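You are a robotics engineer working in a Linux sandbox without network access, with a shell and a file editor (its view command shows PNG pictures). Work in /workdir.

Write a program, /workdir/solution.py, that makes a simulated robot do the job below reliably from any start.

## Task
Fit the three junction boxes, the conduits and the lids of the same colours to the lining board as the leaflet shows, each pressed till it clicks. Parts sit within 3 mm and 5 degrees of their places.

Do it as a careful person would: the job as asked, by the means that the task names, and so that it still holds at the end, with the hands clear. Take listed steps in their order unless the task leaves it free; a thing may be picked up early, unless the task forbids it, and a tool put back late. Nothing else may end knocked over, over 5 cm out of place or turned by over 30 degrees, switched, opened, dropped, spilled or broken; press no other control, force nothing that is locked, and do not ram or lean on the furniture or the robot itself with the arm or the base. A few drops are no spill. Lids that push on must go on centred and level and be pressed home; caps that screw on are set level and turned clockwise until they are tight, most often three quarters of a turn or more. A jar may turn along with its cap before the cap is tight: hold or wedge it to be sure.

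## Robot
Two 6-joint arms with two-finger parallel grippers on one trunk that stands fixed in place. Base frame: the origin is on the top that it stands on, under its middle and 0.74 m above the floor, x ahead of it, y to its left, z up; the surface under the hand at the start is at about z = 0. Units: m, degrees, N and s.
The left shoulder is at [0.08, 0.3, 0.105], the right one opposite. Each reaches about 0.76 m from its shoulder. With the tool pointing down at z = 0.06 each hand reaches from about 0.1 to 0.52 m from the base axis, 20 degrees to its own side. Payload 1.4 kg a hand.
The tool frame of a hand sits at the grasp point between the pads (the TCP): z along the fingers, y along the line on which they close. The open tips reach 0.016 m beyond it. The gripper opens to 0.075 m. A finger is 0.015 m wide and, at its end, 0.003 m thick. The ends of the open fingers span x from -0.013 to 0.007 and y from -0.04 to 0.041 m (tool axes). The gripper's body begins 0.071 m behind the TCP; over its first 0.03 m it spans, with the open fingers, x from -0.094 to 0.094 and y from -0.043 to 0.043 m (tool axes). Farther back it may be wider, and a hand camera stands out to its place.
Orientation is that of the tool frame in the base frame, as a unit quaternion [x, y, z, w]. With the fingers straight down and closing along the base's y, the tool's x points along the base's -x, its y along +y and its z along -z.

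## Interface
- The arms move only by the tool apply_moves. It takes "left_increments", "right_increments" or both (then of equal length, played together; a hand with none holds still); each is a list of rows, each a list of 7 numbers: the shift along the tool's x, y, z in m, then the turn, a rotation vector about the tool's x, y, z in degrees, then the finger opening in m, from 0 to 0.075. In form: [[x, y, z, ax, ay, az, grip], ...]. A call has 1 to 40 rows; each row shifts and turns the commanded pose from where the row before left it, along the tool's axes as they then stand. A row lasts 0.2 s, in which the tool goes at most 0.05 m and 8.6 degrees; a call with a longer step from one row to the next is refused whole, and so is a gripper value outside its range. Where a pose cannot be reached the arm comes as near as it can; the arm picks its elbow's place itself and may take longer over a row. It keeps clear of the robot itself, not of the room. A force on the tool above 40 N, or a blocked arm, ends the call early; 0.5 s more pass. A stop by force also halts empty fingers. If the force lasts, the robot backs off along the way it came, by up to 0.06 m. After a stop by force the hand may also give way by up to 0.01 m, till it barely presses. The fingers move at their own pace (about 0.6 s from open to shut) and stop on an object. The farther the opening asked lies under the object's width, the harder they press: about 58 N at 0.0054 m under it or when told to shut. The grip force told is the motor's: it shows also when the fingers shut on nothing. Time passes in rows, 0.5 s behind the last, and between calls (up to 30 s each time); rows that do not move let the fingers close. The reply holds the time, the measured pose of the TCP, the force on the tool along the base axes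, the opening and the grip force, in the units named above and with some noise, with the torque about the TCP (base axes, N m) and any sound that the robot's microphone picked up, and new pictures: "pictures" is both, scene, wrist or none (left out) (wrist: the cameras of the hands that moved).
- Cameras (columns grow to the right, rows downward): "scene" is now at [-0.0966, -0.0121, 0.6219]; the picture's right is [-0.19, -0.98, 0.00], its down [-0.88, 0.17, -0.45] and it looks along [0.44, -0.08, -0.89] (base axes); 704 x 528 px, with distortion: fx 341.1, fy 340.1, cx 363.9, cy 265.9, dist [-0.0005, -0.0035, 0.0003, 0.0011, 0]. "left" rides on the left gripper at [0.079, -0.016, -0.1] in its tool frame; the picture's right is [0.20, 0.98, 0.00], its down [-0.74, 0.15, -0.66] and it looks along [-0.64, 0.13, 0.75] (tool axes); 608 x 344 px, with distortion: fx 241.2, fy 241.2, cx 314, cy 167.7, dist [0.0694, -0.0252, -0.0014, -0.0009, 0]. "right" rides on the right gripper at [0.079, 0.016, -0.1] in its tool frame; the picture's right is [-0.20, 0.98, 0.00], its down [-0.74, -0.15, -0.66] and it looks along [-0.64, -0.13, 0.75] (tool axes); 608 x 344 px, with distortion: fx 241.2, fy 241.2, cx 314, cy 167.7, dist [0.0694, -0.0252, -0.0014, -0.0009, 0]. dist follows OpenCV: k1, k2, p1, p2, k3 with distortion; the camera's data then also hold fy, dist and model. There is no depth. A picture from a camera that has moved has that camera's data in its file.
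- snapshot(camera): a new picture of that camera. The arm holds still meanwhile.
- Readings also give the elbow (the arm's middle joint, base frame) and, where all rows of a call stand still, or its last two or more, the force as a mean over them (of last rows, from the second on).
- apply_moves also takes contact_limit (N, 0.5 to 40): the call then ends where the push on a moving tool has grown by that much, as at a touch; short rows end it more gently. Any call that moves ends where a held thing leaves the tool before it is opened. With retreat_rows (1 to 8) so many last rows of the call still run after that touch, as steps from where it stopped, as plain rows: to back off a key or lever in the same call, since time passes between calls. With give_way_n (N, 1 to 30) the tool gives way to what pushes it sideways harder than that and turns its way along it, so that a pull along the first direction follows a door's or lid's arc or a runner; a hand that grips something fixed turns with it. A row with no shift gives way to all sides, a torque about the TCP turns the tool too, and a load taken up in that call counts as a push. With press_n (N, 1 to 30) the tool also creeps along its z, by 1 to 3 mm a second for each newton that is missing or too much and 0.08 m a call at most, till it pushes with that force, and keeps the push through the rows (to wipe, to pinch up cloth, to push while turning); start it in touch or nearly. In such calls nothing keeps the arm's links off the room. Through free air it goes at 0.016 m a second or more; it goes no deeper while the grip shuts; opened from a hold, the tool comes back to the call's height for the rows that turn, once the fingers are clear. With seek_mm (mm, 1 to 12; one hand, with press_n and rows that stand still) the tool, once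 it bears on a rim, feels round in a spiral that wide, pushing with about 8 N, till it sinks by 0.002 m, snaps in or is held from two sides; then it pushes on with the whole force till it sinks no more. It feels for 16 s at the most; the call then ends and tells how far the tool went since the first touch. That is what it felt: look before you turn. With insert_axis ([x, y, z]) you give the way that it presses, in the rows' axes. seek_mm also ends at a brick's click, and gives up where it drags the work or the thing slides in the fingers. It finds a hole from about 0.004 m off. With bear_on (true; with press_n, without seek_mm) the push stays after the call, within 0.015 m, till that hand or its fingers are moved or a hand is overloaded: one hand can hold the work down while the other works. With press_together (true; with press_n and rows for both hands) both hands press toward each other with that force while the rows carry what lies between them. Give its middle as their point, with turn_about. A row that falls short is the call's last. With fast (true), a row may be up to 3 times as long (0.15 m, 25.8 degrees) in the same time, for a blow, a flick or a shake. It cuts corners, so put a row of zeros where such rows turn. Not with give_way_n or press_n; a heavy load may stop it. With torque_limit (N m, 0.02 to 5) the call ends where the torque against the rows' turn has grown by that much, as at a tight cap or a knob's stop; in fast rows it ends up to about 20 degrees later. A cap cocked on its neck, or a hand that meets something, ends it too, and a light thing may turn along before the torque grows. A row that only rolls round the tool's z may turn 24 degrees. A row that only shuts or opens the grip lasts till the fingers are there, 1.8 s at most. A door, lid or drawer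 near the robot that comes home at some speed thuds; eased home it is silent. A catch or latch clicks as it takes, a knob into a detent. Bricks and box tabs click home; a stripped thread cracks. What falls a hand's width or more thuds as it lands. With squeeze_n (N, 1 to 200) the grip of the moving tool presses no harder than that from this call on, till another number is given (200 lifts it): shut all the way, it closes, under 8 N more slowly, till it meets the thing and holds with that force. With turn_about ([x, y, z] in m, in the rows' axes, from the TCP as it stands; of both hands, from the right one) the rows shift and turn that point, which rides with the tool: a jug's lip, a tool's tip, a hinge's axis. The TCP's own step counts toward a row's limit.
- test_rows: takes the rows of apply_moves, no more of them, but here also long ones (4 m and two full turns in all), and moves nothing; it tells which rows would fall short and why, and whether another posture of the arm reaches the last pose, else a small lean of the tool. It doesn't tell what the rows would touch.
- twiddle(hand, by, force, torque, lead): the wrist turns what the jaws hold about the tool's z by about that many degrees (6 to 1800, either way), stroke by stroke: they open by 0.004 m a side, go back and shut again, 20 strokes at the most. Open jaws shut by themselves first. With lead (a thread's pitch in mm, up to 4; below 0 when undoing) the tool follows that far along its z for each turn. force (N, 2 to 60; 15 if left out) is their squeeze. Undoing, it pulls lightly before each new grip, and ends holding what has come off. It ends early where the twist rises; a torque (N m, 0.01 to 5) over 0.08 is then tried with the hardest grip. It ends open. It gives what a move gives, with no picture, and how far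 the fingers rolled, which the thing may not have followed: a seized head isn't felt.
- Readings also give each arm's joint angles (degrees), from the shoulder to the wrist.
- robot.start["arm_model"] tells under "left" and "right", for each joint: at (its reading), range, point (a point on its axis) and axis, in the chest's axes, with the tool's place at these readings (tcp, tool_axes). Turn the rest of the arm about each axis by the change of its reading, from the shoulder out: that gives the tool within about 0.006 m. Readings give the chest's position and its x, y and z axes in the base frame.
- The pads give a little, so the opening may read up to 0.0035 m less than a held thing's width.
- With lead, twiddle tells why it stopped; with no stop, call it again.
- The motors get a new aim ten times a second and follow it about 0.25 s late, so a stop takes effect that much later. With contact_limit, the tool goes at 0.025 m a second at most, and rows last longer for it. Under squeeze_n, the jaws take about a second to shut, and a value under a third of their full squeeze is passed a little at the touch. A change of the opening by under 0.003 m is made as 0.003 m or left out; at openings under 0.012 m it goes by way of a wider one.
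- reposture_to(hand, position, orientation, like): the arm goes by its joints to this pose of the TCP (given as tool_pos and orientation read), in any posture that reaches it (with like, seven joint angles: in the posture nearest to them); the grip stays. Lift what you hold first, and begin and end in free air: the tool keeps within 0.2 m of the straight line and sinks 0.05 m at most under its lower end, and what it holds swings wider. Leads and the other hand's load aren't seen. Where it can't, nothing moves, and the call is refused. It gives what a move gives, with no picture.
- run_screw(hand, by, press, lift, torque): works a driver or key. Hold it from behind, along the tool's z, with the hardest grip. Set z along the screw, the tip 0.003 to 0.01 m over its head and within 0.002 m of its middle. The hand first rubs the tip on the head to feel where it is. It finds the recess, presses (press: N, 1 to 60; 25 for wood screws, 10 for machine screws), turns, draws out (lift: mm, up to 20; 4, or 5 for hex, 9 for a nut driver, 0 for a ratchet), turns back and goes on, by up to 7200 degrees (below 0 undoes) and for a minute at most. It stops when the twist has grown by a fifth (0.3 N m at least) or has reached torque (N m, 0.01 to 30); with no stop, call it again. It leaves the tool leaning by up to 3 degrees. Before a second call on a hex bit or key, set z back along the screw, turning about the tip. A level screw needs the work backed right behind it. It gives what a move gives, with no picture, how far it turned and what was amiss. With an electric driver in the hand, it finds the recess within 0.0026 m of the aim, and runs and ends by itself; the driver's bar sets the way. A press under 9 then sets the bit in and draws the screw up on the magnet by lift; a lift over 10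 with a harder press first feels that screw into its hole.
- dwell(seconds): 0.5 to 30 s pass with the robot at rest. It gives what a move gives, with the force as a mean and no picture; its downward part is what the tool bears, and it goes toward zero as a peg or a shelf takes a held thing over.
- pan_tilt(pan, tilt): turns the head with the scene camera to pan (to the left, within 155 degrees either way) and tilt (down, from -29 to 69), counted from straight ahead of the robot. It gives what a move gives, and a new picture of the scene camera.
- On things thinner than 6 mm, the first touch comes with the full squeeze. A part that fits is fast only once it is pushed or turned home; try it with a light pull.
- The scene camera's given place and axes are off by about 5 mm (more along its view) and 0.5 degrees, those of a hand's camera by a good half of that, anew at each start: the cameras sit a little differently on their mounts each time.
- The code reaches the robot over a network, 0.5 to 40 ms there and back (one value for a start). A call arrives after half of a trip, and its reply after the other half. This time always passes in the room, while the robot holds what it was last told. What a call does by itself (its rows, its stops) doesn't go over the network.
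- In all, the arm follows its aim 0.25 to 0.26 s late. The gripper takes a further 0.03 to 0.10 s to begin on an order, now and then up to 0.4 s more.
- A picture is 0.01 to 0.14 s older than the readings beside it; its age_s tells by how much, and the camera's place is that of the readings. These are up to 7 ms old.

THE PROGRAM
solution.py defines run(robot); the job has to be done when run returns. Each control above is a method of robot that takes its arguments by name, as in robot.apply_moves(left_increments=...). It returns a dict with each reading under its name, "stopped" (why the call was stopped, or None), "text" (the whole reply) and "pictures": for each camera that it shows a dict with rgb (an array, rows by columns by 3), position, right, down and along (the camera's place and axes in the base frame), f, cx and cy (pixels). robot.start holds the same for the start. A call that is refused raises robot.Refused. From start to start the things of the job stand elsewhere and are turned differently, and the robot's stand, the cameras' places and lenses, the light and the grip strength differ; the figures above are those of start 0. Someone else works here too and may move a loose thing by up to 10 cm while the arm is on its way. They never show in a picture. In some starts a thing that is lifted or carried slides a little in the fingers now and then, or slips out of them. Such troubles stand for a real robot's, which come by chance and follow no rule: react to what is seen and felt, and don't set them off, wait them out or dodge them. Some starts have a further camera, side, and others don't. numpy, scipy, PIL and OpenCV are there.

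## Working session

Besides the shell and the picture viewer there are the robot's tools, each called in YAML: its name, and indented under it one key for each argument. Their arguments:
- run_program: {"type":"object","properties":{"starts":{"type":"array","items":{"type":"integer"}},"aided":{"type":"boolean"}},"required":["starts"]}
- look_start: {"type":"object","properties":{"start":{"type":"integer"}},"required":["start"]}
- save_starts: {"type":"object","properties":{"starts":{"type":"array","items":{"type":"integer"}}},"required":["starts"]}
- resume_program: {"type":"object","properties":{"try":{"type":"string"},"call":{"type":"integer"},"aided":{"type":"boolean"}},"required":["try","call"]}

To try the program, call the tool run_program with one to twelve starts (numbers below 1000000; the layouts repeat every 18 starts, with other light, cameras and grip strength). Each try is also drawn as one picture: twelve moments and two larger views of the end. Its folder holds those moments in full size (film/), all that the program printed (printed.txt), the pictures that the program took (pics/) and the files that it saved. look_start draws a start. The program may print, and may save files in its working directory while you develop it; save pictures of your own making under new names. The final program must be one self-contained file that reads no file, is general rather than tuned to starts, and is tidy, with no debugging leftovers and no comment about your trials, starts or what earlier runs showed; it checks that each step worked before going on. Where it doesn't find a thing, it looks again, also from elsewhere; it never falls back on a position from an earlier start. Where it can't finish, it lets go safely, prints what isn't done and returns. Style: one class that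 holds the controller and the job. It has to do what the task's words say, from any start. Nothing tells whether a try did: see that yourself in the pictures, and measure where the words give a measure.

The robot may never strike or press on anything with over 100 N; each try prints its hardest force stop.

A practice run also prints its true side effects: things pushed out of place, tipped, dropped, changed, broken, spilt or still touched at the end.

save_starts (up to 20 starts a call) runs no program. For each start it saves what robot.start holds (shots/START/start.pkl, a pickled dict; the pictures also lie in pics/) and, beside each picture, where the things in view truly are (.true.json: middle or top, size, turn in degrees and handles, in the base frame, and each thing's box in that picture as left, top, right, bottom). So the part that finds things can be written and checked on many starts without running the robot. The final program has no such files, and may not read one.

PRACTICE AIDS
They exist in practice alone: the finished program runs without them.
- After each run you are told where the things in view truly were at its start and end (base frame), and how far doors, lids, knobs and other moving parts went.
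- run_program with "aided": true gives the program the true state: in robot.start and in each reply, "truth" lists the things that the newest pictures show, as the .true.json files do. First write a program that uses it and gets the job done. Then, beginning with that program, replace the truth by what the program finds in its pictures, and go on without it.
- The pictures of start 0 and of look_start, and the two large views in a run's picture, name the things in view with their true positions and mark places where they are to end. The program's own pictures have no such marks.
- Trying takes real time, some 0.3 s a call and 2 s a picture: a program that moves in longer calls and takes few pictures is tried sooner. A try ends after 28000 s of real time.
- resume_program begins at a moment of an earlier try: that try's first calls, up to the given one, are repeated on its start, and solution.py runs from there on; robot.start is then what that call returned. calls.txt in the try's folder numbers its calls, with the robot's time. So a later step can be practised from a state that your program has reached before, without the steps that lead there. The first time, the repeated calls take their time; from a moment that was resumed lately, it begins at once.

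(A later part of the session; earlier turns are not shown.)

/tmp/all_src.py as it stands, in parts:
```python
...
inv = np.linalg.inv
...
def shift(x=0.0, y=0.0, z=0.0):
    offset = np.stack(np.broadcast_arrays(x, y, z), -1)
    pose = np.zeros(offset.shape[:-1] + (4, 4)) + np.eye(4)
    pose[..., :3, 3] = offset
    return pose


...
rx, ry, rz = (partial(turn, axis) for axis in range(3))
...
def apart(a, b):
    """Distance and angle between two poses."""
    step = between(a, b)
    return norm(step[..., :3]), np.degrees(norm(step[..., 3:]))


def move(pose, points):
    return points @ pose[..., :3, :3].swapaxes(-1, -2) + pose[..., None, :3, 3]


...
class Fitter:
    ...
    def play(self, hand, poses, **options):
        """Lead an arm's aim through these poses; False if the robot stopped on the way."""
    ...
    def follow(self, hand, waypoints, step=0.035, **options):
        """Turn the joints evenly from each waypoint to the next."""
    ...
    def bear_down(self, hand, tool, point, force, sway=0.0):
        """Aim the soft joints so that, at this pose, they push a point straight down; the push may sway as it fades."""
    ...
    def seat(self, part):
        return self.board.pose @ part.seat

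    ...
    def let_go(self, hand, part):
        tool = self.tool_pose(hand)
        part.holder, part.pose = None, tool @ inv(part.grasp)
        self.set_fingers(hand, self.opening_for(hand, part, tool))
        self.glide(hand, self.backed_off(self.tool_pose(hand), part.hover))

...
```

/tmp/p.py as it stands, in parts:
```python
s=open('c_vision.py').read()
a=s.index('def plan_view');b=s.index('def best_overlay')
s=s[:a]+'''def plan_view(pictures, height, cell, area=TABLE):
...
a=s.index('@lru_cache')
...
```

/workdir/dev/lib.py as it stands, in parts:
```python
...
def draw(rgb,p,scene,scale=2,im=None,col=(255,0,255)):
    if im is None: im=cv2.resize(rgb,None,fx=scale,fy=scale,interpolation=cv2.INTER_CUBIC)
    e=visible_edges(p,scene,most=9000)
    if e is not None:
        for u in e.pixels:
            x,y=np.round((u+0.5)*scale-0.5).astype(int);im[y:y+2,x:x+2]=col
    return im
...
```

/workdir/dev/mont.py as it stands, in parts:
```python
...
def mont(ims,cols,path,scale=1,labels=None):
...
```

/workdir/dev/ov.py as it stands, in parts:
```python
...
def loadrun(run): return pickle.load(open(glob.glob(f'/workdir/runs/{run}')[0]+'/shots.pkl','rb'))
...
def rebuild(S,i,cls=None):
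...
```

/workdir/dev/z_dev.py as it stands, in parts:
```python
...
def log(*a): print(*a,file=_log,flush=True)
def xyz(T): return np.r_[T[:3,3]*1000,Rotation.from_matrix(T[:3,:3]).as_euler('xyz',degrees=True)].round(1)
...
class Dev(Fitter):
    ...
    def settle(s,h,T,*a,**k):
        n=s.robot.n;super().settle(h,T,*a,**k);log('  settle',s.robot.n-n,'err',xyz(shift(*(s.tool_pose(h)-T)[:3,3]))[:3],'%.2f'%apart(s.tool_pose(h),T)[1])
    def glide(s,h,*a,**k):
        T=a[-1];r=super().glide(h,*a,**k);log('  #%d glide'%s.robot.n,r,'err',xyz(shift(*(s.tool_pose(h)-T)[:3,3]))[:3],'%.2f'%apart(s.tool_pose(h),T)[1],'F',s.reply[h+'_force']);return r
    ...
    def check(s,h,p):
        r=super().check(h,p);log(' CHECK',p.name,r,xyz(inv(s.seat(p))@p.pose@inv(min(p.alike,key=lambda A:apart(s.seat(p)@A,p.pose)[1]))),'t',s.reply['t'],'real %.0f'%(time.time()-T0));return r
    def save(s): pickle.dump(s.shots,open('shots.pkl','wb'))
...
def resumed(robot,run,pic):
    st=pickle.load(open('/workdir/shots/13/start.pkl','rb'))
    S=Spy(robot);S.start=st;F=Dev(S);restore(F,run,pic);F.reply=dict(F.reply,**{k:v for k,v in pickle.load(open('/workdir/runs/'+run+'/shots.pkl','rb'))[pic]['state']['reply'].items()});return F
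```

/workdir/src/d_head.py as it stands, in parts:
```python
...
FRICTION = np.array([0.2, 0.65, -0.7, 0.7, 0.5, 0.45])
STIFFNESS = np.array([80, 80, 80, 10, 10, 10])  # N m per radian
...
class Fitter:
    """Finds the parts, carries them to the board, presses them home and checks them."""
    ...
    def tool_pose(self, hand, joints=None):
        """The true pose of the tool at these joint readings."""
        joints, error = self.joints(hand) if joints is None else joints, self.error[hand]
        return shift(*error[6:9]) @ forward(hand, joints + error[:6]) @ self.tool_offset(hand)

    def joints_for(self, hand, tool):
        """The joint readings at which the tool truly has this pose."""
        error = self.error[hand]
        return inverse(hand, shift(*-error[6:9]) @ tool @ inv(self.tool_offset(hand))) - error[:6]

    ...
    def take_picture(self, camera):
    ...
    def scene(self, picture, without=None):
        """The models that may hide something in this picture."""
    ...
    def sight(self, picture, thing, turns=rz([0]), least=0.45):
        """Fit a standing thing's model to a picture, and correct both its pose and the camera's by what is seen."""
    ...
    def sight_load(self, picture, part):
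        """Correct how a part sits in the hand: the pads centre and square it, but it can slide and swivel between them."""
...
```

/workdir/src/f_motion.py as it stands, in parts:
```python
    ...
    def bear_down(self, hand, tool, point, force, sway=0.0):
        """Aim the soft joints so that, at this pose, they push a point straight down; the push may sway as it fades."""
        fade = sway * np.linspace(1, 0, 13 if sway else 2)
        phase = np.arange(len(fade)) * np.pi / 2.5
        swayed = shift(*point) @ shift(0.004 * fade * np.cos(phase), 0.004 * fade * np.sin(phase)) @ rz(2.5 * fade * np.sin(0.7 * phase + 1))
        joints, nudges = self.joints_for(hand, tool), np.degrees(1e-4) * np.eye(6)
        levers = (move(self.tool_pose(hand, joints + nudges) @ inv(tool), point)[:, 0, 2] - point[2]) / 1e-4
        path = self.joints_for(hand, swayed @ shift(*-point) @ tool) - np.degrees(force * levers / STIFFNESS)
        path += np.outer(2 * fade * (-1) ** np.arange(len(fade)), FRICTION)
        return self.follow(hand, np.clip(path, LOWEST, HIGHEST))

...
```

```bash
cd /workdir; cat runs/017_start27/log.txt | cut -c1-140
```

```text
  pic0 load True fit 0.71 301 in tool [-1.9  0.  -1.7 -0.   0.2  0. ]
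  pic0 #1 sight board True fit 0.74 363 moved [ 0.  0.  0.  0.  0. -0.] cam [ 0.3 -0.2 -0.1  0.1  0.  -0.1]
  settle 3 err [ 0.3 -0.9 -2. ] 0.13
  pic1 load True fit 0.75 298 in tool [-1.9  0.  -1.8  0.   0.3  0. ]
  pic1 #5 sight board True fit 0.73 332 moved [ 0.  0.  0.  0.  0. -0.] cam [ 0.1 -0.5  0.1  0.  -0.  -0.1]
  settle 3 err [-0.7 -0.  -3.2] 0.27
  pic2 load True fit 0.71 297 in tool [-1.8  0.  -1.9  0.   0.2  0. ]
  pic2 #9 sight board True fit 0.77 312 moved [-0.  0. -0. -0.  0.  0.] cam [-0.8  0.4 -0.2  0.  -0.1 -0. ]
  settle 3 err [-1.1 -0.5  0.5] 0.17
  pic3 load True fit 0.75 301 in tool [-1.8  0.  -1.9 -0.   0.4  0. ]
  pic3 #13 sight board True fit 0.76 350 moved [-0.  0. -0.  0.  0.  0.] cam [-0.4  0.3  0.   0.  -0.  -0. ]
  settle 1 err [ 0.1  0.8 -0.2] 0.16
hover 0 0 0 t 132.9 part [-0.9  0.6 17.5  0.  -0.   0.1] F [0.7, 0.5, -0.9] T [0.05, 0.01, 0.0]
   rim t 134.0 part [-0.4 -0.7  7.6 -0.1  0.1  0. ] F [1.9, 2.2, 0.7] T [-0.08, 0.05, 0.01]
   bear 8 0 t 135.3 part [ 1.4  1.1  6.2 -0.7 -2.9  0.9] F [-4.9, -1.7, 3.3] T [-0.04, 0.24, -0.5]
   bear 8 1 t 138.4 part [ 1.2  1.2  3.6 -0.5 -3.2  0.8] F [-5.6, -4.7, 2.8] T [0.02, 0.32, -0.51]
hover 3 0 0 t 145.6 part [ 2.9 -0.8 18.7  0.   0.  -0.2] F [-2.7, -5.4, -2.9] T [0.05, -0.04, -0.01]
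   rim t 146.7 part [ 2.7  0.5 12.7  0.2 -0.2 -0.1] F [0.3, 0.7, 1.3] T [-0.05, 0.03, -0.04]
   bear 8 0 t 148.0 part [ 38.8  15.   16.8   2.1 -11.    1.3] F [-2.0, -4.0, -1.4] T [-0.05, 0.09, 0.01]
   bear 8 1 t 151.1 part [ 44.   22.8  18.    3.1 -12.1   1.7] F [1.2, 2.0, -0.1] T [0.03, 0.02, 0.02]
   bear 8 2 t 155.0 part [ 44.7  24.7  18.6   3.3 -12.2   1.6] F [0.5, 2.2, 0.5] T [0.05, -0.02, 0.03]
hover 0 3 0 t 165.5 part [-1.4  2.  16.9 -0.3  0.1  0.1] F [2.5, 4.0, 1.1] T [-0.03, 0.04, -0.01]
   rim t 166.6 part [ 0.3  3.1 11.7  0.  -0.   0.1] F [1.7, 1.4, 1.7] T [0.01, 0.01, -0.01]
   bear 8 0 t 167.9 part [ 34.5  21.6  20.2   3.2 -10.9   1. ] F [-0.5, -0.9, -0.6] T [-0.07, 0.08, -0.01]
   bear 8 1 t 171.0 part [ 40.3  24.2  20.8   3.  -11.9   1.5] F [0.0, 0.9, -0.6] T [0.0, -0.04, 0.03]
   bear 8 2 t 174.9 part [ 40.3  23.9  18.7   2.9 -11.7   1.5] F [-2.0, -3.3, -3.3] T [0.05, -0.01, 0.01]
hover -3 0 0 t 182.3 part [-3.5  0.1 17.9 -0.1 -0.1 -0. ] F [-0.3, -0.4, -1.0] T [-0.01, -0.03, 0.02]
   rim t 183.4 part [-2.7  0.9 12.9  0.4 -0.2  0. ] F [-0.2, 0.9, 0.5] T [-0.07, 0.05, -0.01]
   bear 8 0 t 184.7 part [ 33.6  18.9  22.    3.5 -11.2   1.1] F [-1.2, -2.5, -0.4] T [-0.08, 0.06, 0.0]
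   bear 8 1 t 187.8 part [ 36.1  22.4  23.8   3.  -11.9   1.5] F [-2.4, -3.6, -2.1] T [0.07, 0.04, -0.01]
   bear 8 2 t 191.8 part [ 36.5  21.3  21.4   2.6 -11.6   1.6] F [-0.9, -3.6, -2.4] T [0.08, -0.02, -0.01]
hover 0 -3 0 t 198.9 part [ 0.6 -3.2 18.  -0.1  0.   0. ] F [-0.8, -3.3, -1.8] T [0.04, -0.04, 0.0]
   rim t 200.0 part [-0.2 -1.9 10.9  0.3 -0.2  0. ] F [1.8, 2.8, 1.5] T [-0.04, 0.06, 0.01]
   bear 8 0 t 201.3 part [ 34.7  17.5  22.6   3.8 -11.2   1.3] F [-0.8, -1.6, 0.4] T [-0.04, 0.11, 0.0]
   bear 8 1 t 204.4 part [ 40.1  16.5  23.1   2.8 -11.8   1.3] F [0.0, 0.2, 0.4] T [-0.05, -0.02, -0.04]
   bear 8 2 t 208.4 part [ 39.9  17.7  20.    2.5 -11.3   1.5] F [2.6, 2.6, -1.0] T [-0.02, 0.04, 0.07]
hover 3 3 2 t 218.6 part [ 3.1  3.2 15.6 -0.3  0.3  1.8] F [-0.2, -1.2, -1.0] T [0.03, -0.01, 0.0]
   rim t 219.5 part [ 4.   4.3 13.1  0.4 -0.2  2. ] F [4.5, 8.1, 2.4] T [-0.11, 0.04, -0.02]
   bear 8 0 t 220.8 part [ 43.1  24.5  24.6   3.7 -12.1   3.1] F [-1.3, -1.9, -1.4] T [0.02, 0.09, -0.02]
   bear 8 1 t 224.0 part [ 46.6  25.   29.4   3.3 -12.7   3. ] F [-1.4, -1.7, -1.5] T [-0.01, -0.03, -0.01]
   bear 8 2 t 227.9 part [ 45.6  24.3  29.5   2.9 -12.3   3.2] F [-0.7, -1.3, -2.0] T [0.02, -0.03, 0.05]
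hover 5 0 0 t 235.3 part [ 5.7 -0.4 18.6 -0.  -0.1 -0. ] F [-1.7, -1.7, -0.7] T [0.02, -0.01, 0.01]
   rim t 236.4 part [ 5.7  1.  12.2  0.4 -0.2 -0.2] F [1.2, 2.5, 3.7] T [-0.1, -0.03, 0.0]
   bear 8 0 t 237.8 part [ 43.6  19.5  19.2   3.4 -11.6   0.7] F [-1.5, -2.2, -0.3] T [-0.02, 0.09, -0.03]
   bear 8 1 t 240.9 part [ 46.5  21.4  21.2   3.2 -12.2   1.2] F [2.0, 2.5, -0.1] T [-0.02, 0.03, 0.03]
   bear 8 2 t 244.8 part [ 47.3  20.6  17.9   2.8 -11.9   1.1] F [1.3, 1.9, 0.2] T [-0.05, 0.04, -0.02]
hover 0 -5 0 t 255.1 part [ 0.7 -5.2 16.6 -0.2  0.  -0.2] F [2.6, 5.9, -0.2] T [-0.02, 0.0, 0.07]
   rim t 256.2 part [-0.5 -5.7 12.4  0.4 -0.1  0.3] F [-0.7, 0.1, -0.1] T [-0.07, -0.05, -0.06]
   bear 8 0 t 257.5 part [ 36.7  11.9  19.2   2.8 -11.    1.1] F [-2.0, -3.4, -0.7] T [-0.05, 0.06, -0.01]
   bear 8 1 t 260.6 part [ 40.7  15.8  27.4   3.5 -12.1   1.2] F [-0.8, 0.0, -0.1] T [0.02, 0.02, 0.01]
   bear 8 2 t 264.5 part [ 39.9  14.1  27.1   2.7 -11.3   1.4] F [-1.1, -2.7, -2.2] T [0.04, 0.01, -0.01]
  pic4 load True fit 0.73 309 in tool [-1.7  0.  -1.9  0.   0.5  0. ]
  pic4 #73 sight board True fit 0.79 374 moved [-0.  0.  0.  0.  0.  0.] cam [-0.2 -0.6  0.1  0.  -0.  -0. ]
  settle 3 err [-0.8  0.4 -1.9] 0.20
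  pic5 load True fit 0.76 296 in tool [-1.7  0.  -2.  -0.   0.5  0. ]
  pic5 #77 sight board True fit 0.76 341 moved [-0.  0. -0. -0. -0.  0.] cam [-0.2  0.4 -0.2  0.  -0.  -0. ]
  settle 3 err [-1.8 -0.8 -1.2] 0.48
  pic6 load True fit 0.75 298 in tool [-1.7  0.  -2.  -0.   0.5  0. ]
  pic6 #81 sight board True fit 0.72 345 moved [ 0. -0.  0.  0.  0. -0.] cam [ 0.4 -0.1  0.1  0.  -0.  -0. ]
  settle 3 err [ 0.7 -0.4 -0.2] 0.33
  pic7 load True fit 0.74 302 in tool [-1.8  0.  -1.9  0.   0.5  0. ]
  pic7 #85 sight board True fit 0.80 347 moved [ 0. -0. -0. -0.  0. -0.] cam [ 0.8  0.1 -0.  -0.   0.1 -0. ]
   bear 8 0.5 t 299.5 part [ 38.6  23.9  17.2   4.  -11.9   1.2] F [0.7, 0.5, 1.4] T [-0.09, 0.06, -0.02]
   bear 12 0 t 300.4 part [ 55.7  28.2  22.    3.9 -16.8   1.3] F [-4.6, -9.0, -2.0] T [0.03, 0.05, -0.03]
   bear 16 0 t 301.3 part [ 73.2  35.6  30.1   4.9 -22.4   1.2] F [-2.5, -3.9, -1.1] T [-0.04, 0.08, 0.02]
   bear 20 0 t 302.2 part [ 91.9  43.8  44.6   5.9 -28.3   0.6] F [-2.2, -4.2, -0.9] T [-0.02, 0.09, -0.02]
   bear 24 0 t 303.1 part [111.3  51.2  67.4   6.8 -34.2  -0.3] F [-1.8, -3.2, -0.5] T [-0.01, 0.05, -0.02]
   bear 28 0 t 304.4 part [130.   59.4  99.6   8.5 -40.   -2.1] F [-2.7, -5.0, -2.3] T [0.05, 0.0, -0.01]
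   bear 32 0 t 305.7 part [148.2  67.2 146.9  10.9 -45.4  -4.9] F [-3.9, -9.4, -4.4] T [0.1, -0.01, 0.02]
```

```bash
cd /workdir; sed -i 's/@ inv(tool), point)\[:, 0, 2\]/@ inv(tool), point[None])[:, 0, 2]/' src/f_motion.py; ./mk r2
```

```text
(no output)
```

resume_program:
  try: "014_start27"
  call: 42

```text
start 27: the program ran to its end; ended at 311 s after 95 calls; force stops 0; side effects: none; picture: runs/018_start27/film.png
truly, at the start (base frame, m): junction box middle [0.325, -0.225, 0.027], turned 159.0 degrees; box lid middle [0.426, -0.39, 0.014], turned -41.0 degrees; junction box middle [0.531, -0.231, 0.027], turned -9.0 degrees; box lid middle [0.268, -0.33, 0.014], turned 59.0 degrees; junction box middle [0.175, -0.241, 0.027], turned -172.0 degrees; long conduit middle [0.301, 0.535, 0.01], turned -175.0 degrees; medium conduit middle [0.479, 0.289, 0.01], turned 178.0 degrees; short conduit middle [0.239, 0.331, 0.01], turned -104.0 degrees; leaflet middle [0.559, 0.047, 0.133], turned -91.0 degrees; insulating tape middle [0.71, 0.55, 0.01], turned -90.0 degrees
truly, at the end (base frame, m): junction box middle [0.255, 0.18, 0.057], turned -90.0 degrees; box lid middle [0.426, -0.39, 0.014], turned -41.0 degrees; box lid middle [0.268, -0.33, 0.014], turned 59.0 degrees; junction box middle [0.175, -0.241, 0.027], turned -172.0 degrees; box lid middle [0.152, -0.401, 0.014], turned -54.0 degrees; long conduit middle [0.301, 0.535, 0.01], turned -175.0 degrees; medium conduit middle [0.479, 0.289, 0.01], turned 178.0 degrees; short conduit middle [0.239, 0.331, 0.01], turned -104.0 degrees; leaflet middle [0.559, 0.047, 0.133], turned -91.0 degrees
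```

```bash
cd /workdir; cat runs/018_start27/log.txt | grep -v pic | cut -c1-140
```

```text
  settle 3 err [1.2 0.8 0. ] 0.28
  settle 3 err [ 0.  -0.  -1.8] 0.19
  settle 3 err [0.1 0.  2.4] 0.17
  settle 2 err [ 0.  -0.6  0.1] 0.12
hover 0 0 0 t 138.7 part [-0.8 -0.3 18.  -0.1  0.  -0.1] F [2.2, 5.1, 0.4] T [-0.05, 0.04, 0.01]
   rim t 139.8 part [ 0.3  0.8 12.2  0.4 -0.2  0.2] F [1.2, 0.9, 0.3] T [-0.06, 0.01, -0.03]
   bear 8 0 t 141.1 part [-0.3 -1.7  1.7 -1.3  0.4  0.3] F [0.9, 1.0, 4.7] T [0.04, -0.01, -0.02]
hover 3 0 0 t 151.2 part [ 2.7 -1.2 18.  -0.4  0.1  0.1] F [-0.6, -2.4, -0.9] T [0.0, -0.03, -0.01]
   rim t 152.4 part [ 3.4  1.3 12.8  0.4 -0.2  0.1] F [4.9, 6.6, 3.9] T [-0.23, -0.02, 0.0]
   bear 8 0 t 153.7 part [ 5.  -0.2 11.1 -0.2 -0.5 -0. ] F [-0.4, -0.9, 6.7] T [-0.02, -0.18, 0.04]
   bear 8 1 t 156.8 part [ 4.1  0.2 10.9  0.1 -0.6  0.2] F [-2.6, -1.9, 7.4] T [-0.01, -0.16, 0.06]
   bear 8 2 t 160.3 part [ 6.7 -1.1 10.9 -0.4 -1.   0.3] F [0.3, 0.5, 7.0] T [-0.11, -0.15, -0.01]
hover 0 3 0 t 170.4 part [-1.1  2.1 17.6 -0.4  0.4  0.1] F [1.0, 1.9, -0.6] T [-0.03, 0.01, 0.01]
   rim t 171.5 part [-0.1  3.6 12.3  0.2  0.1  0. ] F [2.3, 3.9, 1.5] T [-0.08, 0.08, 0.02]
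   bear 8 0 t 172.8 part [-0.8 -1.4  2.1 -1.5  0.2  0. ] F [-0.6, 0.1, 3.7] T [0.08, -0.02, 0.01]
hover -3 0 0 t 182.9 part [-3.   1.4 19.9  0.4 -0.2  0. ] F [0.7, 2.7, -0.5] T [-0.02, 0.01, 0.0]
   rim t 184.2 part [-2.7  0.1 10.3  0.1 -0.   0. ] F [1.1, 1.6, 1.6] T [-0.08, 0.08, 0.0]
   bear 8 0 t 185.5 part [-2.6 -2.   8.3 -0.6 -0.4 -0.1] F [-0.3, 0.2, 4.9] T [-0.06, 0.0, 0.03]
   #41 apply_moves {}   {'heard': 'snap'}
   bear 8 1 t 188.6 part [-2.3 -0.7  0.  -0.9 -0.2  1. ] F [1.0, 0.2, 4.7] T [0.02, 0.02, 0.12]
   #45 apply_moves {}   {'heard': 'pop'}
hover 0 -3 0 t 198.9 part [ 2.2 -6.8 46.6  1.6 -0.5 -1.1] F [1.4, 2.2, -0.4] T [0.03, -0.01, 0.03]
   rim t 202.0 part [-1.  -5.1 14.2  0.3 -0.1  0.2] F [-0.6, -3.5, -0.4] T [-0.01, -0.02, -0.02]
   bear 8 0 t 203.3 part [-0.3 -8.7 11.2 -1.1 -0.  -0.1] F [-1.0, -2.0, 4.6] T [0.05, -0.14, 0.07]
   bear 8 1 t 206.4 part [-1.  -8.5 11.1 -1.1 -0.1 -0.1] F [0.3, 0.2, 6.4] T [-0.01, -0.05, -0.01]
   bear 8 2 t 210.0 part [ -2.  -12.1  11.   -1.7  -0.1   0.2] F [-1.4, -2.4, 5.2] T [0.06, -0.16, 0.07]
hover 3 3 2 t 220.0 part [ 3.6  2.6 17.7 -0.   0.1  2.1] F [-1.7, -2.6, -1.1] T [-0.01, -0.03, 0.0]
   rim t 221.2 part [ 3.1  4.6 12.9  0.5 -0.2  1.9] F [1.1, 2.0, 2.2] T [-0.09, 0.04, 0.0]
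   bear 8 0 t 222.5 part [ 5.   2.6 11.1 -0.1 -0.3  1.8] F [-1.2, -2.4, 6.5] T [0.02, -0.16, -0.02]
   bear 8 1 t 225.6 part [ 5.   2.5 10.9 -0.3 -0.4  2.2] F [-1.3, -0.3, 7.5] T [-0.03, -0.17, -0.01]
   bear 8 2 t 229.1 part [ 6.6  3.1 10.7 -0.3 -0.9  2. ] F [-2.1, -3.6, 5.5] T [-0.07, -0.13, -0.02]
hover 5 0 0 t 239.2 part [ 4.6 -0.8 17.4 -0.3  0.1 -0. ] F [1.1, 1.6, -1.1] T [0.04, -0.01, 0.02]
   rim t 240.3 part [ 5.4  0.9 12.6  0.3 -0.1 -0.1] F [2.1, 3.6, 2.0] T [-0.1, 0.04, 0.0]
   bear 8 0 t 241.6 part [ 5.7 -0.6 11.1 -0.2 -0.4 -0. ] F [0.3, 1.3, 6.7] T [0.0, -0.11, 0.03]
   bear 8 1 t 244.7 part [ 6.2 -1.3 11.  -0.4 -0.4  0.1] F [2.5, 3.1, 10.0] T [-0.15, -0.11, 0.03]
   bear 8 2 t 248.4 part [ 7.9 -2.4 11.1 -0.7 -1.  -0. ] F [2.3, 2.6, 8.3] T [-0.11, -0.11, 0.02]
hover 0 -5 0 t 258.5 part [ 0.4 -5.1 19.3  0.   0.1 -0.1] F [1.6, 3.4, 0.5] T [-0.03, -0.03, -0.02]
   rim t 259.8 part [ 0.1 -4.6 12.8  0.7 -0.3 -0.1] F [0.9, 4.2, 3.6] T [-0.13, 0.07, -0.06]
   bear 8 0 t 261.1 part [ 0.2 -7.4 11.1 -0.2 -0.2  0. ] F [-0.3, 0.6, 5.9] T [0.02, 0.03, -0.01]
   bear 8 1 t 264.2 part [ 0.2 -7.4 11.  -0.4 -0.2 -0.1] F [0.6, 3.1, 8.0] T [-0.11, 0.03, 0.0]
   bear 8 2 t 268.1 part [ -1.1 -11.2  11.   -1.   -0.1  -0. ] F [0.5, -0.3, 7.1] T [-0.1, -0.03, -0.01]
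  settle 3 err [ 0.8  0.4 -1.8] 0.34
  settle 1 err [-0.2 -0.4 -0.7] 0.23
  settle 3 err [ 1.  -0.2  0.4] 0.29
  settle 3 err [-0.4 -0.4 -1.5] 0.16
   bear 8 0.5 t 305.9 part [-1.1 -2.1  1.5 -1.1  0.3  0.2] F [0.6, 0.0, 4.4] T [0.16, -0.1, 0.04]
   bear 12 0 t 306.8 part [-1.3 -2.6  0.4 -1.4  0.1  0.3] F [0.8, 2.9, 12.3] T [0.09, -0.13, 0.0]
   bear 0 0 t 308.3 part [-2.1  0.7  3.1 -0.2  0.3  0.2] F [0.4, -0.3, -0.9] T [0.05, -0.04, 0.0]
  #93 fingers 0.0658 0.0663 0.0
  #94 glide True err [ 0.5  0.8 -0.7] 0.15 F [-4.6, -7.7, -4.3]
 CHECK orange box None [-0.1  0.2  2.5  0.3  0.1  0.4] t 311.4 real 437
```

```bash
cd /workdir; cat > dev/r2.py <<'E'
def run(robot):
    F=resumed(robot,'014_start27',11);h='right';part=F.parts[0];seat=F.seat(part)
    g=min(part.grasps,key=lambda g:apart(g,part.grasp)[1]);part.taken=part.grasp=g
    def off(): return inv(seat)@F.tool_pose(h)@inv(part.grasp)
    def show(tag):
        r=F.reply;log(tag,'t',r['t'],'part',xyz(off()),'F',r[h+'_force'],'T',r[h+'_torque'])
    def lift(S): Fitter.glide(F,h,S@shift(z=0.022)@part.grasp)
    def bear(S,f,sway):
        P=S@shift(z=off()[2,3]);F.bear_down(h,P@part.grasp,P[:3,3],f,sway);show('   bear %s %s'%(f,sway))
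    def feel(S,r,n=24,amp=1.3):
        t=np.linspace(0,1,n);ph=np.arange(n)*2*np.pi/7;e=np.minimum(1,5*(1-t))
        P=S@shift(r*e*np.cos(ph),r*e*np.sin(ph),0.017-0.013*t)@rz(1.5*e*np.sin(0.7*ph))
        F.follow(h,F.joints_for(h,P@part.grasp)+np.outer(amp*e*(-1)**np.arange(n),FRICTION));show('   feel %s %s'%(r,amp))
    F.sight_load(F.take_picture(h),part);Fitter.settle(F,h,seat@shift(z=0.02)@part.grasp);F.sight(F.take_picture(h),F.board)
    for r,amp in ((0.002,1.5),(0.005,1.5),(0.005,0)):
      for dx,dy,yaw in ((0,0,0),(3,0,0),(-4,0,0),(0,-4,0),(0,4,0),(3,3,2)):
        S=seat@shift(dx/1000,dy/1000)@rz(yaw);lift(S);log('off',dx,dy,yaw);feel(S,r,amp=amp)
    lift(seat);feel(seat,0.003);F.snaps=0
    for f in (6,10,13,16,19,22,26,30,34):
        bear(seat,f,0)
        if F.snaps: break
    bear(seat,0,0);F.let_go(h,part);F.check(h,part);F.save()
E
./mk r2
```

```text
(no output)
```

resume_program:
  try: "014_start27"
  call: 42

```text
start 27: the program ran to its end; ended at 237 s after 56 calls; force stops 0; side effects: none; picture: runs/019_start27/film.png
truly, at the start (base frame, m): junction box middle [0.325, -0.225, 0.027], turned 159.0 degrees; box lid middle [0.426, -0.39, 0.014], turned -41.0 degrees; junction box middle [0.531, -0.231, 0.027], turned -9.0 degrees; box lid middle [0.268, -0.33, 0.014], turned 59.0 degrees; junction box middle [0.175, -0.241, 0.027], turned -172.0 degrees; long conduit middle [0.301, 0.535, 0.01], turned -175.0 degrees; medium conduit middle [0.479, 0.289, 0.01], turned 178.0 degrees; short conduit middle [0.239, 0.331, 0.01], turned -104.0 degrees; leaflet middle [0.559, 0.047, 0.133], turned -91.0 degrees; insulating tape middle [0.71, 0.55, 0.01], turned -90.0 degrees
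truly, at the end (base frame, m): junction box middle [0.256, 0.18, 0.062], turned -92.0 degrees; box lid middle [0.426, -0.39, 0.014], turned -41.0 degrees; box lid middle [0.268, -0.33, 0.014], turned 59.0 degrees; junction box middle [0.175, -0.241, 0.027], turned -172.0 degrees; box lid middle [0.152, -0.401, 0.014], turned -54.0 degrees; long conduit middle [0.301, 0.535, 0.01], turned -175.0 degrees; medium conduit middle [0.479, 0.289, 0.01], turned 178.0 degrees; short conduit middle [0.239, 0.331, 0.01], turned -104.0 degrees; leaflet middle [0.559, 0.047, 0.133], turned -91.0 degrees
```

```bash
cd /workdir; cat runs/019_start27/log.txt | grep -v pic | cut -c1-120 | paste -s | sed 's/\toff/\noff/g; s/\t   bear/\nbear/g; s/\t/ /g'
```

```text
off 0 0 0    feel 0.002 1.5 t 111.1 part [ 1.   1.2 12.3  0.7 -0.6 -0. ] F [1.5, 4.3, 1.3] T [-0.06, 0.08, 0.0]
off 3 0 0    feel 0.002 1.5 t 117.4 part [ 5.6  0.6 12.2  0.6 -0.4 -0.3] F [-0.4, -1.3, -0.7] T [-0.02, 0.01, -0.06]
off -4 0 0    feel 0.002 1.5 t 123.6 part [-2.5 -1.3 10.5  0.2 -0.1 -0.4] F [0.1, -0.5, -0.6] T [-0.01, -0.01, -0.08]
off 0 -4 0    feel 0.002 1.5 t 129.8 part [ 2.8 -2.  11.7  0.7 -0.5 -0.2] F [2.2, 2.8, 3.0] T [-0.07, -0.02, -0.01]
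off 0 4 0    feel 0.002 1.5 t 136.1 part [ 2.4  5.5 12.1  0.7 -0.5 -0.3] F [0.9, 1.8, 1.4] T [-0.08, 0.02, -0.03]
off 3 3 2    feel 0.002 1.5 t 142.4 part [ 5.2  3.2 13.4  0.9 -0.5  1.6] F [-0.5, -1.3, -0.5] T [0.02, -0.02, -0.04]
off 0 0 0    feel 0.005 1.5 t 148.6 part [ 0.4 -0.7 12.   0.5 -0.2 -0. ] F [-0.5, -1.3, -0.3] T [-0.05, 0.0, 0.0]
off 3 0 0    feel 0.005 1.5 t 154.9 part [ 3.6  0.4 11.6  0.6 -0.4  0.1] F [-1.5, -2.3, -0.8] T [0.0, 0.02, 0.05]
off -4 0 0    feel 0.005 1.5 t 161.1 part [-2.1  1.3 13.2  0.7 -0.6  0.1] F [2.3, 4.7, 0.7] T [-0.11, 0.01, 0.03]
off 0 -4 0    feel 0.005 1.5 t 167.3 part [ 1.4 -3.2 14.2  1.  -0.4  0.1] F [-0.5, -0.3, -0.2] T [-0.01, -0.04, -0.04]
off 0 4 0    feel 0.005 1.5 t 173.6 part [ 1.3  5.4 13.1  0.9 -0.6  0. ] F [-1.5, -2.5, -0.6] T [0.04, 0.02, 0.03]
off 3 3 2    feel 0.005 1.5 t 179.6 part [ 4.4  4.1 12.1  0.9 -0.5  2. ] F [0.5, 1.5, 1.1] T [-0.03, 0.02, -0.01]
off 0 0 0    feel 0.005 0 t 185.9 part [ 0.2 -0.3 10.1  0.4 -0.3 -0.2] F [-1.7, -2.7, -1.4] T [0.02, 0.02, 0.03]
off 3 0 0    feel 0.005 0 t 192.1 part [ 5.3  1.3 12.2  1.  -0.6 -0.1] F [-0.4, -1.9, 0.0] T [-0.04, -0.04, -0.03]
off -4 0 0    feel 0.005 0 t 198.3 part [-2.3  0.3 12.1  0.7 -0.6 -0.2] F [-0.4, -1.8, -0.5] T [0.02, -0.01, 0.01]
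off 0 -4 0    feel 0.005 0 t 204.6 part [ 1.4 -3.8 12.4  0.9 -0.5  0. ] F [-1.3, -0.6, 0.0] T [-0.02, 0.01, -0.04]
off 0 4 0    feel 0.005 0 t 210.8 part [ 2.   5.9 12.2  1.  -0.7 -0.3] F [0.0, 0.9, 0.0] T [-0.04, -0.01, -0.05]
off 3 3 2    feel 0.005 0 t 217.0 part [ 4.9  4.  11.9  0.8 -0.5  1.9] F [-1.7, -3.6, -0.9] T [0.02, -0.01, 0.06]    feel 0.003 1.3 t 223.2 part [ 1.6  1.2 11.7  0.9 -0.5  0. ] F [-0.3, -0.1, -0.1] T [0.01, 0.0, 0.01]
bear 6 0 t 224.2 part [ 1.3 -4.9 10.7 -0.8 -0.2 -0.2] F [-1.0, -2.8, 3.1] T [0.06, 0.01, 0.01]
bear 10 0 t 225.1 part [ 0.8 -5.4  9.6 -1.  -0.2 -0.2] F [0.3, -0.6, 8.0] T [-0.05, 0.09, 0.07]
bear 13 0 t 226.1 part [ 0.9 -6.8  8.6 -1.5 -0.1 -0.2] F [-2.2, -4.2, 9.2] T [0.15, -0.06, 0.02]
bear 16 0 t 227.0 part [ 1.1 -7.5  8.3 -1.7 -0.2 -0.2] F [-0.6, -0.1, 15.5] T [-0.04, 0.12, 0.07]
bear 19 0 t 227.9 part [ 1.2 -8.6  7.6 -1.9 -0.3 -0.3] F [-0.5, -0.5, 18.4] T [-0.03, 0.03, 0.07]
bear 22 0 t 228.8 part [  1.6 -10.5   5.6  -2.2  -0.2  -0.4] F [-0.3, 0.0, 19.8] T [-0.14, -0.15, 0.04]
bear 26 0 t 229.7 part [ -0.4 -11.3   1.7  -2.9  -0.2  -0.2] F [1.9, 2.1, 25.3] T [-0.13, -0.16, 0.09]    #51 apply_moves {} STOP stopped in row 2 (right hand): the arm was blocked; the commanded pose is now the measured on
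bear 30 0 t 231.1 part [ 2.6 -1.6 11.8 -0.  -0.5 -0.3] F [0.1, 0.8, 1.1] T [0.1, 0.02, -0.04]    #52 apply_moves {} STOP stopped in row 8 (right hand): the arm was blocked; the commanded pose is now the measured on
bear 34 0 t 233.1 part [ 5.1 -0.  11.3  0.4 -1.3 -0.2] F [0.3, 0.3, 0.7] T [0.08, 0.04, -0.01]
bear 0 0 t 234.0 part [ 3.8 -3.  10.9 -0.4 -1.1 -0.2] F [-1.9, -2.1, 0.7] T [0.08, -0.02, 0.01]   #54 fingers 0.0733 0.0731 0.0   #55 glide True err [ -1.6  -9.9 -11.7] 3.73 F [-3.1, -5.8, -2.9]  CHECK orange box None [  3.7  -1.    7.7   0.1 -12.4  -1.3] t 237.0 real 294
```

```bash
cd /workdir; cat > dev/r2.py <<'E'
def run(robot):
    F=resumed(robot,'014_start27',11);h='right';part=F.parts[0];seat=F.seat(part)
    g=min(part.grasps,key=lambda g:apart(g,part.grasp)[1]);part.taken=part.grasp=g
    def off(): return inv(seat)@F.tool_pose(h)@inv(part.grasp)
    def show(tag):
        r=F.reply;log(tag,'t',r['t'],'part',xyz(off()),'F',r[h+'_force'],'T',r[h+'_torque'])
    def lift(S): Fitter.glide(F,h,S@shift(z=0.022)@part.grasp)
    def feel(S,r,f,amp,n=22):
        t=np.linspace(0,1,n);ph=np.arange(n)*2*np.pi/7;e=np.minimum(np.minimum(1,0.3+2*t),4*(1-t))
        P=S@shift(r*e*np.cos(ph),r*e*np.sin(ph),0.010)@rz(2*e*np.sin(0.7*ph));tool=S@shift(z=0.01)@part.grasp;point=S[:3,3]
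        q=F.joints_for(h,tool);lev=(move(F.tool_pose(h,q+np.degrees(1e-4)*np.eye(6))@inv(tool),point[None])[:,0,2]-point[2])/1e-4
        F.follow(h,F.joints_for(h,P@part.grasp)-np.degrees(f*lev/STIFFNESS)+np.outer(amp*e*(-1)**np.arange(n),FRICTION));show('   feel %s %s %s'%(r,f,amp))
    F.sight_load(F.take_picture(h),part);Fitter.settle(F,h,seat@shift(z=0.02)@part.grasp);F.sight(F.take_picture(h),F.board)
    for r,f,amp in ((0.007,3,0),(0.012,4,0),(0.007,3,1.2)):
      for dx,dy,yaw in ((0,0,0),(3,0,0),(-5,0,0),(0,-4,0),(0,5,0),(3,3,2)):
        S=seat@shift(dx/1000,dy/1000)@rz(yaw);lift(S);log('off',dx,dy,yaw);Fitter.glide(F,h,S@shift(z=0.011)@part.grasp,step=0.004);feel(S,r,f,amp)
        if F.snaps: break
    S=seat@shift(0.003,0.003)@rz(2);lift(S);Fitter.glide(F,h,S@shift(z=0.010)@part.grasp,step=0.004);show('off seek')
    F.play(h,[F.aim[h]]*2,press_n=18,seek_mm=7,insert_axis=(-F.aim[h][2,:3]).tolist());show('seek');log(F.reply['text'])
    F.save()
E
./mk r2
```

```text
(no output)
```

resume_program:
  try: "014_start27"
  call: 42

```text
start 27: the program ran to its end; ended at 255 s after 62 calls; force stops 0; side effects: sb box orange is still touched; picture: runs/020_start27/film.png
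truly, at the start (base frame, m): junction box middle [0.325, -0.225, 0.027], turned 159.0 degrees; box lid middle [0.426, -0.39, 0.014], turned -41.0 degrees; junction box middle [0.531, -0.231, 0.027], turned -9.0 degrees; box lid middle [0.268, -0.33, 0.014], turned 59.0 degrees; junction box middle [0.175, -0.241, 0.027], turned -172.0 degrees; long conduit middle [0.301, 0.535, 0.01], turned -175.0 degrees; medium conduit middle [0.479, 0.289, 0.01], turned 178.0 degrees; short conduit middle [0.239, 0.331, 0.01], turned -104.0 degrees; leaflet middle [0.559, 0.047, 0.133], turned -91.0 degrees; insulating tape middle [0.71, 0.55, 0.01], turned -90.0 degrees
truly, at the end (base frame, m): junction box middle [0.261, 0.19, 0.068], turned -88.0 degrees; junction box middle [0.531, -0.231, 0.027], turned -9.0 degrees; junction box middle [0.175, -0.241, 0.027], turned -172.0 degrees; box lid middle [0.152, -0.401, 0.014], turned -54.0 degrees; long conduit middle [0.301, 0.535, 0.01], turned -175.0 degrees; medium conduit middle [0.479, 0.289, 0.01], turned 178.0 degrees; short conduit middle [0.239, 0.331, 0.01], turned -104.0 degrees; leaflet middle [0.559, 0.047, 0.133], turned -91.0 degrees
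```

```bash
cd /workdir; cat runs/020_start27/log.txt | grep -v -E "pic|^(left|right|chest|head)" | cut -c1-320 | paste -s | sed 's/\toff/\noff/g; s/\t   bear/\nbear/g; s/\t/ /g'
```

```text
off 0 0 0    feel 0.007 3 0 t 111.7 part [-1.4 -0.3  2.4 -0.5 -0.1 -0.4] F [-1.8, -2.6, -2.3] T [0.13, -0.03, 0.01]
off 3 0 0    feel 0.007 3 0 t 118.8 part [-0.9 -0.6  2.2 -0.8  0.5 -0.1] F [-3.3, -3.1, -2.8] T [0.09, -0.07, -0.04]
off -5 0 0    feel 0.007 3 0 t 126.0 part [-3.1 -0.2  4.  -0.4 -0.5 -0.4] F [0.5, 1.1, 0.0] T [0.06, -0.02, 0.0]
off 0 -4 0    feel 0.007 3 0 t 132.9 part [ 0.5 -4.3 11.5 -0.1 -0.5 -0.6] F [-2.4, -3.5, 0.4] T [0.07, -0.09, -0.02]
off 0 5 0    feel 0.007 3 0 t 140.4 part [-2.6  0.5  2.5 -1.4  0.4 -0.3] F [-1.5, -3.5, -0.4] T [0.11, -0.04, 0.0]
off 3 3 2    feel 0.007 3 0 t 147.5 part [ 2.5  2.  11.3 -0.2 -0.   1.4] F [-4.9, -7.6, -1.6] T [0.07, -0.08, -0.03]
off 0 0 0    feel 0.012 4 0 t 154.5 part [-1.7 -0.7  2.4 -0.6 -0.  -0.3] F [-2.4, -2.6, -1.2] T [0.1, -0.12, -0.02]
off 3 0 0    feel 0.012 4 0 t 161.8 part [-1.  -0.8  1.8 -0.6  0.2  0.1] F [-2.4, -1.2, -0.7] T [0.08, -0.07, -0.01]
off -5 0 0    feel 0.012 4 0 t 169.2 part [-2.  -0.7  2.8 -0.3 -0.7 -0.2] F [-2.0, -2.5, -1.0] T [0.09, -0.02, -0.03]
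off 0 -4 0    feel 0.012 4 0 t 176.2 part [-1.  -1.   4.7  0.3 -0.6  0.1] F [-0.5, 1.5, -0.3] T [0.03, -0.09, -0.02]
off 0 5 0    feel 0.012 4 0 t 183.3 part [-2.  -0.2  2.  -1.5  0.2 -0.5] F [-4.4, -6.8, -2.0] T [0.12, -0.06, -0.09]
off 3 3 2    feel 0.012 4 0 t 190.5 part [ 3.9  1.  11.  -0.3 -0.6  1.4] F [-2.8, -5.1, -0.3] T [0.06, -0.14, 0.02]
off 0 0 0    feel 0.007 3 1.2 t 197.8 part [-1.5 -0.6  2.4 -0.7  0.2 -0.3] F [0.2, 1.2, -1.4] T [0.07, -0.06, -0.04]
off 3 0 0    feel 0.007 3 1.2 t 205.2 part [-0.7 -0.4  2.1 -0.9  0.5 -0.1] F [-1.3, -0.7, -1.3] T [0.12, -0.11, -0.02]
off -5 0 0    feel 0.007 3 1.2 t 212.5 part [-3.1 -0.1  2.8 -0.5 -0.5 -0.3] F [-1.9, -3.8, -2.3] T [0.08, -0.08, 0.03]
off 0 -4 0    feel 0.007 3 1.2 t 219.5 part [-1.3 -0.8  3.7  0.2 -0.1  0. ] F [-2.1, -1.7, -1.3] T [0.1, -0.07, 0.01]
off 0 5 0    feel 0.007 3 1.2 t 226.8 part [-2.5  0.5  2.5 -1.4  0.7 -0.5] F [-1.5, -1.0, -0.9] T [0.08, -0.02, -0.03]
off 3 3 2    feel 0.007 3 1.2 t 234.0 part [-1.4 -0.1  2.1 -1.2  0.7  1.2] F [-3.2, -3.3, -3.0] T [0.13, -0.05, -0.04]
off seek t 236.4 part [ 2.1  3.2 12.3  0.1 -0.2  1.9] F [2.3, 5.7, 1.5] T [-0.07, 0.01, -0.01]    #62 apply_moves {'press_n': 18, 'seek_mm': 7, 'insert_axis': [0.48848333947609957, -0.003151405451671328, 0.872567530737846]}   {'the right tool went since the first touch': [0.0009, 0.0033, -0.0001]} seek t 254.7 part [ 4.2 14.2 10.6 10.5 -7.6  0.9] F [-1.5, -6.7, 10.7] T [-0.07, -0.3, -0.01] t: 254.7 the right tool went since the first touch: [0.0009, 0.0033, -0.0001]
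```

```bash
cd /workdir/dev; cat > t33.py <<'E'
from ov import *
def conduit_pics(run):
    S=loadrun(run);ids=[i for i,s in enumerate(S) if not s['notes'] and s['camera']!='scene']
    return S,ids
if __name__=='__main__':
  ims=[];lab=[]
  for run in sys.argv[1:]:
    S,ids=conduit_pics(run)
    for k,i in enumerate(ids):
        F,p=rebuild(S,i);t=F.parts[3+k//3];ims.append(draw(p.rgb,p,[(t.model,inv(p.pose)@t.pose)]+F.scene(p,t),1));lab.append(i)
  mont(ims,3,'/workdir/view/a.png',1,lab)
E
OMP_NUM_THREADS=1 python3 t33.py 014_start19 014_start34
```

```text
(no output)
```

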